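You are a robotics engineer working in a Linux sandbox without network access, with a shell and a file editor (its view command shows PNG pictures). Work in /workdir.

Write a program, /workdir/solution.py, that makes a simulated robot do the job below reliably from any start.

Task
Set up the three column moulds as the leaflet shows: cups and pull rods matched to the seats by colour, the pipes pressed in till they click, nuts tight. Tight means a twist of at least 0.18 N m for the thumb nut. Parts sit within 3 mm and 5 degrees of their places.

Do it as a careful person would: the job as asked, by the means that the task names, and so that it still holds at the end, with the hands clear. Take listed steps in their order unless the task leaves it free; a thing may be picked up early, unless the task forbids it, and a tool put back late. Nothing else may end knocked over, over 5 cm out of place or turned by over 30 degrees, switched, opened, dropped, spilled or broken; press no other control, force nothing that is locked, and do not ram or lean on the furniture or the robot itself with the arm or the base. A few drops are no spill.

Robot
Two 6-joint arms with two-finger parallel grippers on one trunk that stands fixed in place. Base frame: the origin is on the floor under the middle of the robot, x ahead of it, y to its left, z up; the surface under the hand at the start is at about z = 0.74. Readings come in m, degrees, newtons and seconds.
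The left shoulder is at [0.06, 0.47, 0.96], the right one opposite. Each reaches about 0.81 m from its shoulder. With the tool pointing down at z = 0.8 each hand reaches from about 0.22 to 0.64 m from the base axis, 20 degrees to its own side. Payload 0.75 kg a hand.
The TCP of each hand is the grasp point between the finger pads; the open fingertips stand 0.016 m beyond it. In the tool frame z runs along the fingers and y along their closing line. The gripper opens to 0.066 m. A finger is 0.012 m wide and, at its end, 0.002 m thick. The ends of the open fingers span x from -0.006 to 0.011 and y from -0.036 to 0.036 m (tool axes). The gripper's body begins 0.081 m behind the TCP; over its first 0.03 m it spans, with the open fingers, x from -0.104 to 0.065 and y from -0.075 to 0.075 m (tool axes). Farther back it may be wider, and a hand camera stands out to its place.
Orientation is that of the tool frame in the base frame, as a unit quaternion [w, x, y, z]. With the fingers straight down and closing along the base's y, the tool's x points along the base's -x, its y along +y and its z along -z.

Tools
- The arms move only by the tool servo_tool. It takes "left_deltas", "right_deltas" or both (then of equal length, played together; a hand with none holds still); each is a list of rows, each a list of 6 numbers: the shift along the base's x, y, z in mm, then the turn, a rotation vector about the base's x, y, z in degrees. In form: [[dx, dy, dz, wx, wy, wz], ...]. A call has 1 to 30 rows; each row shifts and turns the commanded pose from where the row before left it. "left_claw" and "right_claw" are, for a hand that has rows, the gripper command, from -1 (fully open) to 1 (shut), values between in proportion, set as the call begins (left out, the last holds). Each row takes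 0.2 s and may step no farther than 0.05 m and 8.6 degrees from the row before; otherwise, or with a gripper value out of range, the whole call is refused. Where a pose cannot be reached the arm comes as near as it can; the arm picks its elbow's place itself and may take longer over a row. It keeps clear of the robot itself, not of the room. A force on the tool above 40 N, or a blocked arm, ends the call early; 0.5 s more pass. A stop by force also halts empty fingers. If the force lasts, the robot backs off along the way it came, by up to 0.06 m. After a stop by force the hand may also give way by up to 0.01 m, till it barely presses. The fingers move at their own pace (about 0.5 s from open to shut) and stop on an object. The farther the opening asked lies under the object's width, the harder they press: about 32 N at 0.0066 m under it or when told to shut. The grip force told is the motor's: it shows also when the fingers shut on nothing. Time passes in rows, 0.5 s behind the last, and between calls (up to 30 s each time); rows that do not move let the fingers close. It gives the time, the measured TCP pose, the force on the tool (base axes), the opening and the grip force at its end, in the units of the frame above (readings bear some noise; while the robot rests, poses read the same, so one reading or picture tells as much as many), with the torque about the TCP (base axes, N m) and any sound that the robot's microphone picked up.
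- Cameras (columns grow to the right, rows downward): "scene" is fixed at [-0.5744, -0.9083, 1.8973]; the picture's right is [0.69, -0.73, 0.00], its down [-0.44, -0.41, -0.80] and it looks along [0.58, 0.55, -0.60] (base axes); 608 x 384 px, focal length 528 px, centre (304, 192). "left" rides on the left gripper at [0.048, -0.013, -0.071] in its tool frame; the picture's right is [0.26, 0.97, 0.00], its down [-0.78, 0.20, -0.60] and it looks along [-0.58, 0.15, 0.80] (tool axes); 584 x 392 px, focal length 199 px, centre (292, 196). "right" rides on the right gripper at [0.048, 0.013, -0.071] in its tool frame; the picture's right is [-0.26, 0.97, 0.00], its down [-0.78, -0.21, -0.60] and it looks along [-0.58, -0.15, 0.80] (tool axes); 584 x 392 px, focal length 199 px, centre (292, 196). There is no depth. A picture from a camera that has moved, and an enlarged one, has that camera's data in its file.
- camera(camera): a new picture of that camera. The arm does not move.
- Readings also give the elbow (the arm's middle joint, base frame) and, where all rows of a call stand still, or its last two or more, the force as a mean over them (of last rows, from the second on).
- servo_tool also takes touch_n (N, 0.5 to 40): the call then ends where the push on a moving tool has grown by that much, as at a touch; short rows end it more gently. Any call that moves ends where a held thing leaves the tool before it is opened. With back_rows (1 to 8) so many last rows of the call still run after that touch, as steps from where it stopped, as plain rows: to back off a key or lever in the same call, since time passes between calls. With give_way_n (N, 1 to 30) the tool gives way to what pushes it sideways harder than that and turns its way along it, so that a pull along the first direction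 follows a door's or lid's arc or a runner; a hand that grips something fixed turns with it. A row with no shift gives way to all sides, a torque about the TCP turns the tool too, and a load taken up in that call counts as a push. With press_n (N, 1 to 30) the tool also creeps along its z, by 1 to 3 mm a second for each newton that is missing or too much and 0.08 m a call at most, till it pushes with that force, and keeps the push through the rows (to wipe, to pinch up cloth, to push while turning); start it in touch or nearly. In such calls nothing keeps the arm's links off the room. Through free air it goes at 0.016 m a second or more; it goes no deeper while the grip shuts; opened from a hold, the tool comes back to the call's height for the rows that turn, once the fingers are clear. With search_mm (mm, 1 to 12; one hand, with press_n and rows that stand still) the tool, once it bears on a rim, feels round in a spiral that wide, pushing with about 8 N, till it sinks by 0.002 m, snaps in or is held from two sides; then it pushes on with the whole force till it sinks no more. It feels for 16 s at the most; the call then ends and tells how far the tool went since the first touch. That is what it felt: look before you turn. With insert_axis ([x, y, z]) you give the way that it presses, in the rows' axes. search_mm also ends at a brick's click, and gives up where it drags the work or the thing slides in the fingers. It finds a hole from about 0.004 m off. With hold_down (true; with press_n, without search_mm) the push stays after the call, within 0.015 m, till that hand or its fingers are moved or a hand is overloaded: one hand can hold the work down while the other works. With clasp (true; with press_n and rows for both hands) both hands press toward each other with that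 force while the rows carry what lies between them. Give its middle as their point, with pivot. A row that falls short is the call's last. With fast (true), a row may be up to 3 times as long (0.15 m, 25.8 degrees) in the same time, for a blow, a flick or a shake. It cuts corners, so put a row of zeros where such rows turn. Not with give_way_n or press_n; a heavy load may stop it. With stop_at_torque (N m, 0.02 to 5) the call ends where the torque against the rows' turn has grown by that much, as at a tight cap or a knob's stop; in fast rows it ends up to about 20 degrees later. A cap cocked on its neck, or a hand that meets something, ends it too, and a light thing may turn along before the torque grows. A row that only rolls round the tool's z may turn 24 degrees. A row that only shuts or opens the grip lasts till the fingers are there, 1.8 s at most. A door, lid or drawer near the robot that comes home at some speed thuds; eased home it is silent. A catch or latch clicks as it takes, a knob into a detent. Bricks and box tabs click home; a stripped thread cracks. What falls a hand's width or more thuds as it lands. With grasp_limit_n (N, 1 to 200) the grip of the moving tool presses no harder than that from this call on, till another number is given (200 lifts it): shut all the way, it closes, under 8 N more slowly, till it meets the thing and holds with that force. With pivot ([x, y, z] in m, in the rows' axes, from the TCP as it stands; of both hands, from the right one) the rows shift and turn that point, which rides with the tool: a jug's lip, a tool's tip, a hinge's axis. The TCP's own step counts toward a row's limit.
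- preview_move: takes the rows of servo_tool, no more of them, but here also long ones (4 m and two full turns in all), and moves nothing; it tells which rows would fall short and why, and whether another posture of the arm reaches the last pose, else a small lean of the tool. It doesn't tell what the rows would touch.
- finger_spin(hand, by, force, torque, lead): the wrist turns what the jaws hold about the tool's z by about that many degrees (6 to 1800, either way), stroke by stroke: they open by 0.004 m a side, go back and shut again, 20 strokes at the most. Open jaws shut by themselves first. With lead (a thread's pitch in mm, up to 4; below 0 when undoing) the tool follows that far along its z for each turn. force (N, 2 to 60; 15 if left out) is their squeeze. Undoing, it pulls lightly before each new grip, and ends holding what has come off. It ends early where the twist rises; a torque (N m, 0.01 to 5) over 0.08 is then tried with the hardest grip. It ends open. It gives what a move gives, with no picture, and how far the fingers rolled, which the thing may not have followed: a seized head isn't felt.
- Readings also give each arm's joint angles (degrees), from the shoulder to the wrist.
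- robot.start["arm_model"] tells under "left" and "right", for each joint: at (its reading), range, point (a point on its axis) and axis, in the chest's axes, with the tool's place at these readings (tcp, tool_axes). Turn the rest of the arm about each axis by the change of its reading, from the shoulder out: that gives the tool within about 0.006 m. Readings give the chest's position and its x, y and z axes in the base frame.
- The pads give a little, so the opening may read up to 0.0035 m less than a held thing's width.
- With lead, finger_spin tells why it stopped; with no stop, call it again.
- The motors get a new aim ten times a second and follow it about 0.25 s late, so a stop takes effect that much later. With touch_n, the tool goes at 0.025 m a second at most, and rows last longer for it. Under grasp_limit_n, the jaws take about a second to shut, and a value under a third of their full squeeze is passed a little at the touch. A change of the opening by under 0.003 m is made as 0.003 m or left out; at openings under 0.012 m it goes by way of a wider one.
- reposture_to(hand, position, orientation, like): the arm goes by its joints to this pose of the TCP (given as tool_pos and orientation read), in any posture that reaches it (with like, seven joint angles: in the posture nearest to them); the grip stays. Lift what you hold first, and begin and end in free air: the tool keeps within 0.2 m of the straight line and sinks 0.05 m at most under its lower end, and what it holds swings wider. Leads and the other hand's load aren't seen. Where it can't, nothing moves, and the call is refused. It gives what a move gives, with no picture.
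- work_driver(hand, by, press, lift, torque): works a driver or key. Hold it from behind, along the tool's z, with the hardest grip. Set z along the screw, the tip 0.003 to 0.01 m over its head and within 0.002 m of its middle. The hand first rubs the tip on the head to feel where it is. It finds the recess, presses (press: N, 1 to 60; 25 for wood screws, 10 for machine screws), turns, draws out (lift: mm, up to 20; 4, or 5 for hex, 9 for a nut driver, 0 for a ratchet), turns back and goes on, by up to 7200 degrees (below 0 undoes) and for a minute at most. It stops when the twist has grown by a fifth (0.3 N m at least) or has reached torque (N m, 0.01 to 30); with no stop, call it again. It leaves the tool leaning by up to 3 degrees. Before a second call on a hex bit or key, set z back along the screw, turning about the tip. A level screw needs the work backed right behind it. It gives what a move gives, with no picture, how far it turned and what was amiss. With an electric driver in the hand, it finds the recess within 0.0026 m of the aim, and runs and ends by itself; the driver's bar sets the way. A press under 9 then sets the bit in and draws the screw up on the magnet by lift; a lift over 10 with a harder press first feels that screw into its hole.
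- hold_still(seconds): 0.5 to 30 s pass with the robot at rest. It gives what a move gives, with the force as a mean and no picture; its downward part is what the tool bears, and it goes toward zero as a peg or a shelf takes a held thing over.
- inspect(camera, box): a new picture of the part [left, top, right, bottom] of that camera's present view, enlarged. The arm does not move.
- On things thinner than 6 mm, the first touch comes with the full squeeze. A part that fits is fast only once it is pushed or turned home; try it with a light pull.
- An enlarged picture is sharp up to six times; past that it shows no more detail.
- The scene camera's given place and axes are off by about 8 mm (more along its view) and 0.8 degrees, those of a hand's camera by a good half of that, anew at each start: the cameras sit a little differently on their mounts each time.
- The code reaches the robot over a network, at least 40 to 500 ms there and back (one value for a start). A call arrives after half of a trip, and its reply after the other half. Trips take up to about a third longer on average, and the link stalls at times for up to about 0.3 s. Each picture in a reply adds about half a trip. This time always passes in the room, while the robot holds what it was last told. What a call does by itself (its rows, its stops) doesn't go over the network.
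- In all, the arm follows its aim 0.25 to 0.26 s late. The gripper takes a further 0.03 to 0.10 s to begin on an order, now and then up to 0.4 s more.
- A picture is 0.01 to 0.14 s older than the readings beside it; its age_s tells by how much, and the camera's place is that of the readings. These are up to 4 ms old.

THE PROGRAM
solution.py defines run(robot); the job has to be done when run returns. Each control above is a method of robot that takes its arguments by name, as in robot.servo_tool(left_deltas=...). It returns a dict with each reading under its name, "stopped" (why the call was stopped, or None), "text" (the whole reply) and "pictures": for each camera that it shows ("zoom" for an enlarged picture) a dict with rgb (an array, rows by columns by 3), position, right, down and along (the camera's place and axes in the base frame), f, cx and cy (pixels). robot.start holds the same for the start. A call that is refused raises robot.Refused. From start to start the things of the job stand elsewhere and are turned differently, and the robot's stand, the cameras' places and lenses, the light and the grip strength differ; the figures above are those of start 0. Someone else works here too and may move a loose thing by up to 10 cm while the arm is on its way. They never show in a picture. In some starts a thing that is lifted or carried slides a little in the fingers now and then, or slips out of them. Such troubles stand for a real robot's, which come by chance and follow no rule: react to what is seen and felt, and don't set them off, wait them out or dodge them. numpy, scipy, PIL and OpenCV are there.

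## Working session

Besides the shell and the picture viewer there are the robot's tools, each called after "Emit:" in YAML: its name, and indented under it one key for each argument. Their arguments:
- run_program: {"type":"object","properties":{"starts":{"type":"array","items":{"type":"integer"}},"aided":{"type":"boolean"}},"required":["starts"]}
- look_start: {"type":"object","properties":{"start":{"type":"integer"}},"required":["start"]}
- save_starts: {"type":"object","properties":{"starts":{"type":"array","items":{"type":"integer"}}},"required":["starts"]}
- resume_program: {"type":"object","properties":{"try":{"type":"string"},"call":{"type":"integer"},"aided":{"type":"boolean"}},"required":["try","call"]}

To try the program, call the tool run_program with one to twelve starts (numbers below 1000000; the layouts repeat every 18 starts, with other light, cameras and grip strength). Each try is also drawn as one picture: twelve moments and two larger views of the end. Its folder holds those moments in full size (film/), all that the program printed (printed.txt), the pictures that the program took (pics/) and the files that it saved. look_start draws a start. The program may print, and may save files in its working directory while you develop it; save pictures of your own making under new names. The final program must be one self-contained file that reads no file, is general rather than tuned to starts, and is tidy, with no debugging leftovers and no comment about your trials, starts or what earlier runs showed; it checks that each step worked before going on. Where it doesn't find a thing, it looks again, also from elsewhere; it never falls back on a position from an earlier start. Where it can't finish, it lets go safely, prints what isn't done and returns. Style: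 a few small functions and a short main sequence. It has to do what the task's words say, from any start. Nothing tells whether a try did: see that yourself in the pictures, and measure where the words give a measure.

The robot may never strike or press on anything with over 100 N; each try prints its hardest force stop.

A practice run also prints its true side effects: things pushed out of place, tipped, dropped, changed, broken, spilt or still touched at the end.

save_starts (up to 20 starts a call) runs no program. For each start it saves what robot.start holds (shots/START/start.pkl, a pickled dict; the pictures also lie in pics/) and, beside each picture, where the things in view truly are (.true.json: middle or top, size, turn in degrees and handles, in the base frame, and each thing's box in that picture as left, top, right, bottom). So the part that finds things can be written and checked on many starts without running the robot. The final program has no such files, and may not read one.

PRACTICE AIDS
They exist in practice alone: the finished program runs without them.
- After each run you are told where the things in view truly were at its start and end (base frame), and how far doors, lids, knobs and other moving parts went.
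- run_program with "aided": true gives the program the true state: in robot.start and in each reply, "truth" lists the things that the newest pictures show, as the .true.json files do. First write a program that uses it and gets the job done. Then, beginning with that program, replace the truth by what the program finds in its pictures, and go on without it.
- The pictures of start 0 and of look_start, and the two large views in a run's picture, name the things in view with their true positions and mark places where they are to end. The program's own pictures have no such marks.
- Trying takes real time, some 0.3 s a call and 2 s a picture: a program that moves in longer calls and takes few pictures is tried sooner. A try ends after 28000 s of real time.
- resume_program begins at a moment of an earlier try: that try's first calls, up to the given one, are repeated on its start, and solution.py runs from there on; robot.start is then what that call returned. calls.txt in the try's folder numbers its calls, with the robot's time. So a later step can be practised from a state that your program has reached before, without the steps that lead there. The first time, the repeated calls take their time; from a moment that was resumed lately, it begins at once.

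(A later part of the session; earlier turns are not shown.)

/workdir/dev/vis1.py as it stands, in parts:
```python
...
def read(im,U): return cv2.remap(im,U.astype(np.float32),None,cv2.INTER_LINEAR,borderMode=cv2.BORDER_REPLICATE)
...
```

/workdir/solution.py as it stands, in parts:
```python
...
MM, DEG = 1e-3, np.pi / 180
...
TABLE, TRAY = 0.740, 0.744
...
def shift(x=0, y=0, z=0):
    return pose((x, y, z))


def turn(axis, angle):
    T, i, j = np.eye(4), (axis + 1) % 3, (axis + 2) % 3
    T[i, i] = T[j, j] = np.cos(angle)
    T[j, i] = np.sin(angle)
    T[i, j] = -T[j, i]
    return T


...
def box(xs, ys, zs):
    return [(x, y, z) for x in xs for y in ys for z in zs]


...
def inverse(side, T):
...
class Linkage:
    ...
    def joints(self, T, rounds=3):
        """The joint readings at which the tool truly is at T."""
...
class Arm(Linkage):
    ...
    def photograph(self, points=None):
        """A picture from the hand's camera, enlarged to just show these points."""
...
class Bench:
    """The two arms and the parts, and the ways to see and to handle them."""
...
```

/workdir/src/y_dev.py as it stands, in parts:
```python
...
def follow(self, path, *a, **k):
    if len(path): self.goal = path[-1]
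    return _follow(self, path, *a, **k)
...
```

Emit:
resume_program:
  try: "016_start15"
  call: 228
  aided: true

```text
start 15: the program crashed; ended at 449 s after 14 calls; force stops 0; side effects: column brace is still touched; picture: runs/017_start15/film.png
truly, at the start (base frame, m): column mould base middle [0.501, -0.102, 0.803], turned -89.0 degrees; pink base cup middle [0.369, -0.076, 0.756], turned 90.0 degrees; pink pull rod middle [0.596, -0.423, 0.833], turned 91.0 degrees; pouring collar middle [0.392, 0.148, 0.761], turned 84.0 degrees; yellow base cup middle [0.369, -0.156, 0.756], turned 90.0 degrees; yellow pull rod middle [0.376, -0.426, 0.833], turned 91.0 degrees; pouring collar middle [0.482, 0.149, 0.761], turned 4.0 degrees; blue base cup middle [0.369, 0.004, 0.756], turned 90.0 degrees; blue pull rod middle [0.441, -0.432, 0.833], turned 136.0 degrees; pouring collar middle [0.576, 0.13, 0.761], turned 84.0 degrees; wooden brace middle [0.485, -0.346, 0.749], turned -179.0 degrees; mould pipe middle [0.4, 0.23, 0.804], turned 84.0 degrees; mould pipe middle [0.492, 0.221, 0.804], turned 84.0 degrees; mould pipe middle [0.584, 0.212, 0.804], turned 84.0 degrees; thumb nut middle [0.289, -0.223, 0.749], turned -163.0 degrees; thumb nut middle [0.393, -0.228, 0.753], turned 90.0 degrees
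truly, at the end (base frame, m): column mould base middle [0.501, -0.102, 0.803], turned -89.0 degrees; pink base cup middle [0.502, -0.029, 0.776], turned -116.0 degrees; pink pull rod middle [0.596, -0.423, 0.833], turned 91.0 degrees; pouring collar middle [0.392, 0.148, 0.761], turned 84.0 degrees; yellow base cup middle [0.504, -0.101, 0.776], turned -164.0 degrees; yellow pull rod middle [0.376, -0.426, 0.833], turned 91.0 degrees; pouring collar middle [0.482, 0.149, 0.761], turned 4.0 degrees; blue base cup middle [0.506, -0.174, 0.776], turned 78.0 degrees; blue pull rod middle [0.441, -0.432, 0.833], turned 136.0 degrees; pouring collar middle [0.576, 0.13, 0.761], turned 84.0 degrees; wooden brace middle [0.483, -0.345, 0.782], turned -179.0 degrees; mould pipe middle [0.506, -0.174, 0.828], turned 46.0 degrees; mould pipe middle [0.504, -0.101, 0.828], turned 152.0 degrees; mould pipe middle [0.502, -0.029, 0.828], turned 91.0 degrees; thumb nut middle [0.289, -0.223, 0.749], turned -163.0 degrees; thumb nut middle [0.393, -0.228, 0.753], turned 90.0 degrees
Traceback (most recent call last):
  File "solution.py", line 1136, in run
    if st == 15: brace_test(b)
                 ~~~~~~~~~~^^^
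  File "solution.py", line 1072, in brace_test
    aim = b.hold_over(arm, place, entry + .02)
  File "solution.py", line 857, in hold_over
    raise Trouble(f"the {part.name} cannot be brought to its place in this grip")
<run_path>.Trouble: the brace cannot be brought to its place in this grip
```

Emit:
resume_program:
  try: "016_start2"
  call: 28
  aided: true

```text
start 2: the program ran to its end; ended at 419 s after 166 calls; force stops 0; side effects: none; picture: runs/018_start2/film.png
truly, at the start (base frame, m): column mould base middle [0.509, -0.118, 0.803], turned -85.0 degrees; pink base cup middle [0.366, -0.088, 0.756], turned -95.0 degrees; pink pull rod middle [0.587, -0.428, 0.833], turned 88.0 degrees; pouring collar middle [0.392, 0.111, 0.761], turned 95.0 degrees; yellow base cup middle [0.369, -0.156, 0.756], turned 90.0 degrees; yellow pull rod middle [0.367, -0.421, 0.833], turned 88.0 degrees; pouring collar middle [0.476, 0.104, 0.761], turned 153.0 degrees; blue base cup middle [0.369, 0.004, 0.756], turned 90.0 degrees; blue pull rod middle [0.45, -0.431, 0.833], turned -61.0 degrees; pouring collar middle [0.575, 0.128, 0.761], turned 95.0 degrees; wooden brace middle [0.479, -0.347, 0.749], turned 178.0 degrees; mould pipe middle [0.384, 0.192, 0.804], turned 95.0 degrees; mould pipe middle [0.448, 0.211, 0.804], turned 172.0 degrees; mould pipe middle [0.568, 0.209, 0.804], turned 95.0 degrees; thumb nut middle [0.297, -0.204, 0.749], turned -110.0 degrees; thumb nut middle [0.393, -0.228, 0.753], turned 90.0 degrees
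truly, at the end (base frame, m): column mould base middle [0.504, -0.118, 0.803], turned -87.0 degrees; pink base cup middle [0.366, -0.088, 0.756], turned -95.0 degrees; pink pull rod middle [0.587, -0.429, 0.833], turned 88.0 degrees; pouring collar middle [0.392, 0.111, 0.761], turned 95.0 degrees; yellow base cup middle [0.369, -0.156, 0.756], turned 90.0 degrees; yellow pull rod middle [0.367, -0.422, 0.833], turned 88.0 degrees; pouring collar middle [0.476, 0.104, 0.761], turned 153.0 degrees; blue base cup middle [0.369, 0.004, 0.756], turned 90.0 degrees; blue pull rod middle [0.45, -0.431, 0.833], turned -61.0 degrees; pouring collar middle [0.575, 0.128, 0.761], turned 95.0 degrees; wooden brace middle [0.508, -0.118, 0.85], turned 93.0 degrees; mould pipe middle [0.384, 0.192, 0.804], turned 95.0 degrees; mould pipe middle [0.448, 0.211, 0.804], turned 172.0 degrees; mould pipe middle [0.568, 0.209, 0.804], turned 95.0 degrees; thumb nut middle [0.297, -0.204, 0.749], turned -110.0 degrees; thumb nut middle [0.514, -0.255, 0.864], turned 9.0 degrees
```

Emit:
resume_program:
  try: "016_start6"
  call: 26
  aided: true

```text
start 6: the program ran to its end; ended at 929 s after 323 calls; force stops 0; side effects: none; picture: runs/019_start6/film.png
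truly, at the start (base frame, m): column mould base middle [0.554, -0.103, 0.803], turned -85.0 degrees; pink base cup middle [0.419, -0.076, 0.756], turned 90.0 degrees; pink pull rod middle [0.643, -0.416, 0.833], turned 97.0 degrees; pouring collar middle [0.438, 0.141, 0.761], turned 90.0 degrees; yellow base cup middle [0.411, -0.154, 0.756], turned 3.0 degrees; yellow pull rod middle [0.425, -0.443, 0.833], turned 97.0 degrees; pouring collar middle [0.53, 0.141, 0.761], turned 90.0 degrees; blue base cup middle [0.419, 0.004, 0.756], turned 90.0 degrees; blue pull rod middle [0.581, -0.428, 0.833], turned 27.0 degrees; pouring collar middle [0.622, 0.141, 0.761], turned 90.0 degrees; wooden brace middle [0.525, -0.352, 0.749], turned -173.0 degrees; mould pipe middle [0.438, 0.223, 0.804], turned 90.0 degrees; mould pipe middle [0.53, 0.223, 0.804], turned 90.0 degrees; mould pipe middle [0.622, 0.223, 0.804], turned 90.0 degrees; thumb nut middle [0.351, -0.243, 0.749], turned -118.0 degrees; thumb nut middle [0.443, -0.228, 0.753], turned 90.0 degrees
truly, at the end (base frame, m): column mould base middle [0.554, -0.103, 0.803], turned -85.0 degrees; pink base cup middle [0.419, -0.076, 0.756], turned 90.0 degrees; pink pull rod middle [0.643, -0.416, 0.833], turned 97.0 degrees; pouring collar middle [0.438, 0.141, 0.761], turned 90.0 degrees; yellow base cup middle [0.411, -0.154, 0.756], turned 3.0 degrees; yellow pull rod middle [0.425, -0.443, 0.833], turned 97.0 degrees; pouring collar middle [0.53, 0.141, 0.761], turned 90.0 degrees; blue base cup middle [0.419, 0.004, 0.756], turned 90.0 degrees; blue pull rod middle [0.581, -0.428, 0.833], turned 27.0 degrees; pouring collar middle [0.622, 0.141, 0.761], turned 90.0 degrees; wooden brace middle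 [0.557, -0.102, 0.85], turned -85.0 degrees; mould pipe middle [0.438, 0.223, 0.804], turned 90.0 degrees; mould pipe middle [0.53, 0.223, 0.804], turned 90.0 degrees; mould pipe middle [0.622, 0.223, 0.804], turned 90.0 degrees; thumb nut middle [0.351, -0.243, 0.749], turned -118.0 degrees; thumb nut middle [0.545, 0.034, 0.87], turned -175.0 degrees
```

```bash
cd /workdir; ls -ltr --time-style=full-iso runs | tail -4
```

```text
drwxr-xr-x 4 agent agent 4096 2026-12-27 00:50:50.028387785 +0000 016_start15
drwxr-xr-x 4 agent agent 4096 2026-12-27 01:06:32.400345464 +0000 017_start15
drwxr-xr-x 4 agent agent 4096 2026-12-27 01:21:07.812306150 +0000 018_start2
drwxr-xr-x 4 agent agent 4096 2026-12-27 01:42:56.324247386 +0000 019_start6
```

```bash
cd /workdir; ./lg 018_start2 | grep -E "^(stroke|turned|step|nut at|seen|lined|lowered| nut est)" | awk '/^turned/{printf "%s ",$0; next} {print}' | sed -E 's/nut est.*true/true/' | cut -c1-150
```

```text
 true [390. -228. 786.] 90.0 0
lined up nut [0.3 0.4 14.6 0.2 -0.5 134.8]
lowered nut 4.0 [-1.1 3.2 11.1]
lined up nut [0.7 -0.6 14.9 -0.2 0.1 134.8]
lowered nut 4.0 [-0.4 1.3 9.7]
lined up nut [-0.7 -0.2 13. 0.1 0.5 135.3]
lowered nut 4.0 [-2. 2.4 11.5]
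lined up nut [0.1 0.4 16.7 0.2 -0.2 135. ]
lowered nut 4.0 [0.2 0.2 5.9]
lowered nut 1.0 [0.2 0.3 5.8]
 true [524. -254. 870.] 50.0 0
seen nut [-0.1 0.2 6.1 -0.5 -0.2 135.1]
 true [524. -254. 870.] 50.0 0
stroke 0.91 60.0 0.0
turned 0 tau -0.12 [0.6 0.4 0.4 0.2 -0.3 -0.5]  true [524. -254. 870.] -2.0 0
turned 1 tau -0.09 [-2.3 0.5 -1.9 0.3 -0.6 -0.5]  true [524. -254. 870.] -91.0 0
turned 2 tau -0.08 [-0.8 -0.6 -0.4 0.2 0. -0.7]  true [522. -254. 869.] 179.0 0
turned 3 tau -0.1 [0.2 -0.5 0.1 0.4 0.2 -0.8]  true [522. -254. 869.] 89.0 0
nut at [0.3 -0.2 5.4 -0.6 -0.2 173.3]
turned 4 tau -0.13 [-1.4 -0.1 -0.2 -0.1 -0.1 -0.9]  true [522. -254. 869.] -1.0 0
turned 5 tau -0.11 [0.1 -0.2 -0.5 0.2 0.1 -1. ]  true [522. -254. 869.] -91.0 0
turned 6 tau -0.13 [-0.9 -0.6 0.9 0.2 -0. -0.6]  true [521. -254. 868.] 179.0 0
turned 7 tau -0.1 [-1.2 -0.6 -1. 0.2 -0. -0.7]  true [521. -254. 868.] 89.0 0
nut at [0.4 -0.3 4.6 -0.6 -0.2 174. ]
turned 8 tau -0.12 [-1.3 -0.4 -1.2 -0.1 -0.3 -0.6]  true [522. -254. 868.] -2.0 0
turned 9 tau -0.15 [-0.8 -0.7 0.4 0.5 -0.1 -0.9]  true [521. -255. 868.] -92.0 0
turned 10 tau -0.16 [-1.7 -0.5 -0.8 0.5 -0.3 -0.9]  true [521. -255. 867.] 179.0 0
turned 11 tau -0.15 [-1.6 -0.7 -0.6 0.4 -0.1 -0.8]  true [521. -255. 867.] 89.0 0
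nut at [0.5 -0.4 3.6 -0.6 -0.3 173.9]
turned 12 tau -0.09 [-0.5 -0.7 1.1 0.7 -0.1 -0.6]  true [521. -255. 867.] -2.0 0
turned 13 tau -0.12 [-1. -1. -0.2 0.6 -0.2 -1. ]  true [520. -255. 867.] -91.0 0
turned 14 tau -0.08 [-1.3 -1.1 -1.3 0.5 -0.1 -0.6]  true [520. -255. 866.] 179.0 0
turned 15 tau -0.08 [-1.5 -1.2 -0.4 0.5 -0.1 -0.7]  true [520. -255. 866.] 89.0 0
nut at [0.5 -0.5 2.6 -0.5 -0.4 174.1]
turned 16 tau -0.15 [-1.5 -0.7 -1.4 0.2 -0.3 -0.8]  true [520. -255. 866.] -2.0 0
turned 17 tau -0.14 [0.4 -1.1 1.8 0.7 -0.1 -0.7]  true [519. -255. 866.] -92.0 0
turned 18 tau -0.11 [-1. -0.9 -0.2 0.6 -0.3 -0.7]  true [519. -255. 865.] 178.0 0
turned 19 tau -0.11 [-0.9 -1.1 0.3 0.5 -0.1 -0.8]  true [519. -255. 865.] 88.0 0
nut at [0.6 -0.5 1.7 -0.5 -0.4 174.1]
turned 20 tau -0.15 [-1.5 -1. -0.2 0.6 -0.3 -0.5]  true [518. -255. 865.] -2.0 0
turned 21 tau -0.12 [-0.4 -1. -0.7 0.5 -0.4 -1. ]  true [518. -255. 865.] -92.0 0
turned 22 tau -0.13 [0.5 -1.8 1.3 0.7 0. -0.6]  true [517. -255. 865.] 178.0 0
step 23 tau -0.13 lag -0.97 true [0.516, -0.255, 0.864] 173.0 -87.0 25.8 
step 23 tau -0.09 lag -0.99 true [0.516, -0.255, 0.864] 168.0 -87.0 25.8 
step 23 tau -0.13 lag -0.7 true [0.516, -0.255, 0.864] 163.0 -87.0 25.8 
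step 23 tau -0.1 lag -0.88 true [0.516, -0.255, 0.864] 158.0 -87.0 25.8 
step 23 tau -0.07 lag -0.94 true [0.516, -0.255, 0.864] 153.0 -87.0 25.8 
step 23 tau -0.12 lag -1.08 true [0.516, -0.255, 0.864] 148.0 -87.0 25.8 
step 23 tau -0.14 lag -0.78 true [0.516, -0.255, 0.864] 143.0 -87.0 25.8 
step 23 tau -0.13 lag -0.84 true [0.516, -0.255, 0.864] 138.0 -87.0 25.8 
step 23 tau -0.13 lag -0.66 true [0.516, -0.255, 0.864] 133.0 -87.0 25.8 
step 23 tau -0.12 lag -0.44 true [0.516, -0.255, 0.864] 128.0 -87.0 25.8 
step 23 tau -0.1 lag -0.7 true [0.516, -0.255, 0.864] 123.0 -87.0 25.8 
step 23 tau -0.13 lag -0.87 true [0.516, -0.255, 0.864] 118.0 -87.0 25.8 
step 23 tau -0.13 lag -0.59 true [0.516, -0.255, 0.864] 113.0 -87.0 25.8 
step 23 tau -0.12 lag -0.66 true [0.516, -0.255, 0.864] 108.0 -87.0 25.8 
step 23 tau -0.12 lag -0.36 true [0.516, -0.255, 0.864] 103.0 -87.0 25.8 
step 23 tau -0.11 lag -0.77 true [0.516, -0.255, 0.864] 98.0 -87.0 25.8 
step 23 tau -0.1 lag -0.66 true [0.517, -0.255, 0.864] 93.0 -87.0 25.8 
step 23 tau -0.13 lag -0.89 true [0.517, -0.255, 0.864] 88.0 -87.0 25.8 
nut at [0.6 -0.7 0.7 -0.6 -0.5 174.2]
step 24 tau -0.13 lag -0.74 true [0.517, -0.255, 0.864] 83.0 -87.0 25.8 
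step 24 tau -0.14 lag -0.74 true [0.517, -0.255, 0.864] 78.0 -87.0 25.8 
step 24 tau -0.08 lag -0.45 true [0.516, -0.255, 0.864] 72.0 -87.0 25.8 
step 24 tau -0.09 lag -0.42 true [0.516, -0.255, 0.864] 67.0 -87.0 25.8 
step 24 tau -0.15 lag -0.62 true [0.516, -0.255, 0.864] 62.0 -87.0 25.8 
step 24 tau -0.15 lag -0.5 true [0.516, -0.255, 0.864] 57.0 -87.0 25.8 
step 24 tau -0.18 lag -0.6 true [0.516, -0.255, 0.864] 52.0 -87.0 25.8 
step 24 tau -0.16 lag -0.39 true [0.516, -0.255, 0.864] 47.0 -87.0 25.8 
step 24 tau -0.24 lag -0.57 true [0.516, -0.255, 0.864] 42.0 -87.0 25.8 
step 24 tau -0.28 lag -0.69 true [0.516, -0.255, 0.864] 38.0 -87.0 25.8 
step 24 tau -0.35 lag -0.96 true [0.516, -0.255, 0.864] 33.0 -87.0 25.8 
step 24 tau -0.43 lag -1.12 true [0.516, -0.255, 0.864] 28.0 -87.0 25.8 
step 24 tau -0.5 lag -1.07 true [0.516, -0.255, 0.864] 23.0 -87.0 25.8 
step 24 tau -0.59 lag -1.47 true [0.516, -0.255, 0.864] 19.0 -87.0 26.0 
step 24 tau -0.68 lag -1.42 true [0.516, -0.255, 0.864] 14.0 -87.0 26.0 
step 24 tau -0.76 lag -1.82 true [0.516, -0.255, 0.864] 10.0 -87.0 26.2 
nut at [0.6 -1.3 0.2 0.7 0.6 -174.1]
 true [514. -255. 864.] 9.0 0
```

```bash
cd /workdir; ./lg 019_start6 | grep -E "^(stroke|turned|step|nut at|seen|lined|lowered|direct|relay| nut est)" | awk '/^turned/{printf "%s ",$0; next} {print}' | sed -E 's/nut est.*true/true/' | cut -c1-150 | head -40; ./lg 019_start6 | sed -n '100,125p'
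```

```text
direct nut 10.31
relay 40 40
 true [442. -229. 787.] 89.0 0
lined up nut [0. -0.5 13.7 -0.4 -0.2 -90.3]
lowered nut 4.0 [0.2 0.2 6.2]
lowered nut 1.0 [0.1 0.4 6.1]
 true [545. 34. 870.] -175.0 0
seen nut [-0.3 0. 6.9 0.1 -0. -89.7]
 true [545. 34. 870.] -175.0 0
stroke inf 0.0 0.0
turned 0 tau -0.1 [-66.6 -70.6 0.3 -1.7 -0.2 -17.3]  true [545. 34. 870.] -175.0 0
turned 1 tau -0.08 [-68.9 -73.7 20. 0.3 -1.1 -3.8]  true [545. 34. 870.] -175.0 0
turned 2 tau -0.09 [-69.7 -73.4 17.8 0.2 -1. 0. ]  true [545. 34. 870.] -175.0 0
turned 3 tau -0.08 [-70.4 -70.5 6.8 -0.7 -1.1 -44.7]  true [545. 34. 870.] -175.0 0
nut at [-0.2 0. 6.6 0.1 -0.2 -45.1]
turned 4 tau -0.08 [-68.8 -73.8 19. 0.2 -0.6 0.3]  true [545. 34. 870.] -175.0 0
turned 5 tau -0.07 [-69.8 -71.8 23.7 0.1 -0.9 -25.9]  true [545. 34. 870.] -175.0 0
turned 6 tau -0.07 [-69.2 -73.8 22.7 0.4 -0.8 0.1]  true [545. 34. 870.] -175.0 0
turned 7 tau -0.09 [-67.1 -71.9 14. -0.3 -0.2 -37.7]  true [545. 34. 870.] -175.0 0
nut at [-0.2 0. 6.6 0.1 -0.1 -44.8]
turned 8 tau -0.09 [-67.9 -73.9 17.5 -0.1 -0.6 0.1]  true [545. 34. 870.] -175.0 0
turned 9 tau -0.11 [-68.2 -72.8 23.8 0.2 -0.6 -0.2]  true [545. 34. 870.] -175.0 0
turned 10 tau -0.07 [-68.9 -71.6 13.8 -0.3 -0.7 -56.1]  true [545. 34. 870.] -175.0 0
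turned 11 tau -0.13 [-68.4 -72.4 17.2 -0.2 -0.6 -7.3]  true [545. 34. 870.] -175.0 0
nut at [-0.1 0.1 6.4 0. -0.1 -44.4]
turned 12 tau -0.11 [-68.6 -71.8 14.3 -0.2 -0.6 -22.6]  true [545. 34. 870.] -175.0 0
turned 13 tau -0.07 [-69.4 -74.6 21.1 0.5 -1.1 -0.1]  true [545. 34. 870.] -175.0 0
turned 14 tau -0.08 [-68.3 -71.8 12.3 -0.5 -0.5 -37.8]  true [545. 34. 870.] -175.0 0
turned 15 tau -0.11 [-67.4 -72.7 18.1 -0.1 -0.6 -0. ]  true [545. 34. 870.] -175.0 0
nut at [-0.1 0.1 6.4 0. -0.1 -44.4]
turned 16 tau -0.12 [-67.3 -72.9 24.9 0.3 -0.6 -0.4]  true [545. 34. 870.] -175.0 0
turned 17 tau -0.12 [-69.6 -71.6 13.9 -0.2 -0.7 -38. ]  true [545. 34. 870.] -175.0 0
turned 18 tau -0.08 [-68.1 -73. 17.7 0. -0.6 0. ]  true [545. 34. 870.] -175.0 0
turned 19 tau -0.12 [-68.6 -73.4 18.7 0.2 -0.6 -0.3]  true [545. 34. 870.] -175.0 0
nut at [-0.1 0.1 6.4 0. -0.1 -44.5]
turned 20 tau -0.09 [-68.4 -70.3 18.2 -0.2 -0.9 -56.2]  true [545. 34. 870.] -175.0 0
turned 21 tau -0.12 [-68. -72.8 18.5 -0.1 -0.8 -0. ]  true [545. 34. 870.] -175.0 0
turned 22 tau -0.11 [-68.6 -69.9 7.4 -1. -0.9 -44.6]  true [545. 34. 870.] -175.0 0
turned 23 tau -0.08 [-67.7 -71.3 6.7 -0.8 -0.4 -48.7]  true [545. 34. 870.] -175.0 0
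nut at [-0.3 -0. 6.6 0. -0.2 -44.6]
 #74 t227 R11} [477.2 -37.8 853.3] F [9.7, 9.5, -2.1] o 42.3 
 #75 t230 R10} [477. -35.4 867.8] F [-2.4, -2.5, -0.9] o 42.3 
 #76 t232 R8} [478.2 -33.9 869.9] F [1.1, 0.3, 0.3] o 42.3 
 #77 t234 R8} [476.4 -34.1 861.8] F [4.7, 3.6, -0.6] o 42.3 
 #78 t236 R7} [476.5 -33.4 870.3] F [0.3, -1.4, 0.7] o 42.3 
 #79 t239 R7} [476.5 -33.6 866.9] F [1.5, 1.8, 0.4] o 42.3 
 #80 t243 R15, c: 1.0} [475.7 -35.9 863.9] F [-1.9, -3.8, -0.6] o 0.0 
turned 4 tau -0.08 [-68.8 -73.8 19. 0.2 -0.6 0.3]
 nut est [545.2 34.1 870. ] tilt 0.2 true [545. 34. 870.] -175.0 0
 base est [554.1 -102.9 803. ] tilt 0.1 true [554. -103. 803.] -85.0 0
 #81 t248 R24, c: -0.27} [475. -34.7 853.4] F [0.7, 1.4, -2.5] o 41.6 
 #82 t251 R9} [475.2 -34.6 857.6] F [-0.4, 1.6, -3.5] o 41.6 
 #83 t253 R8} [476.2 -32.7 863. ] F [0.0, 1.2, -3.5] o 41.6 
 #84 t255 R6} [475.3 -34.4 863.4] F [0.1, 0.4, -2.4] o 41.6 
 #85 t257 R7} [476.9 -34.3 864.7] F [0.8, 0.2, -3.4] o 41.6 
 #86 t259 R6} [476.7 -33.6 865.3] F [1.2, 0.5, -2.8] o 41.6 
 #87 t261 R6} [477.3 -33.2 867.6] F [-0.56, 0.2, -1.59] o 41.6 
 #88 t264 R7} [478.4 -32.5 877.8] F [-2.3, -2.7, 1.6] o 41.6 
 #89 t267 R15, c: 1.0} [478. -36.9 859. ] F [7.1, 7.3, -2.0] o 0.0 {'right hand out of reach, approached as far as the arm can': 'row 12 (row 12: the arm is stretched; short by 0.002 m and 4.0 degrees
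turned 5 tau -0.07 [-69.8 -71.8 23.7 0.1 -0.9 -25.9]
 nut est [545.2 34.1 869.8] tilt 0.2 true [545. 34. 870.] -175.0 0
 base est [554.1 -102.9 803. ] tilt 0.1 true [554. -103. 803.] -85.0 0
 #90 t273 R24, c: -0.27} [474.4 -33.5 856.6] F [6.9, 7.1, -1.3] o 41.7 
 #91 t276 R11} [478.4 -34.7 873.4] F [-5.3, -5.2, -0.1] o 41.7 
 #92 t278 R10} [477.3 -34.7 867.9] F [-3.9, -4.4, 0.5] o 41.7 
 #93 t281 R9} [476.1 -35.8 856.7] F [-1.9, -1.9, -0.6] o 41.7 
```

```bash
cd /workdir
cat > src/z_sur.py <<'E'
def run(robot):
    b = Bench(robot); L, R = b.arms; out = dict(start=robot.start, views=[])
    for arm, y in ((R, -.32), (L, .08), (L, .26), (R, -.12)):
        T = shift(.27, y, 1.08) @ turn(Y, np.pi + 22 * DEG)
        arm.follow([arm.joints(T)], gently=False)
        p = arm.photograph(np.array(box((.29, .64), (y - .17, y + .17), [TRAY])))
        out['views'].append((arm.side, p, arm.reply))
    pickle.dump(out, open('sur.pkl', 'wb'))
E
./build y_dev.py z_sur.py; python3 -c "
exec(open('solution.py').read())
for s,y in (('right',-.32),('left',.08),('left',.26),('right',-.12)): print(inverse(s,shift(.27, y, 1.08) @ turn(Y, np.pi + 22 * DEG))/DEG, (shift(.27, y, 1.08) @ turn(Y, np.pi + 22 * DEG))[:3,2]*10)"
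```

```text
[ 27.8   4.1  85.9  10.7 109.4  29.6] [-3.7  0.  -9.3]
[-53.9  38.4  39.  -19.5 114.7 -60.2] [-3.7  0.  -9.3]
[-36.4  10.1  79.1 -13.5 108.3 -38.7] [-3.7  0.  -9.3]
[ 50.9  30.2  52.   18.1 111.1  55.5] [-3.7  0.  -9.3]
```

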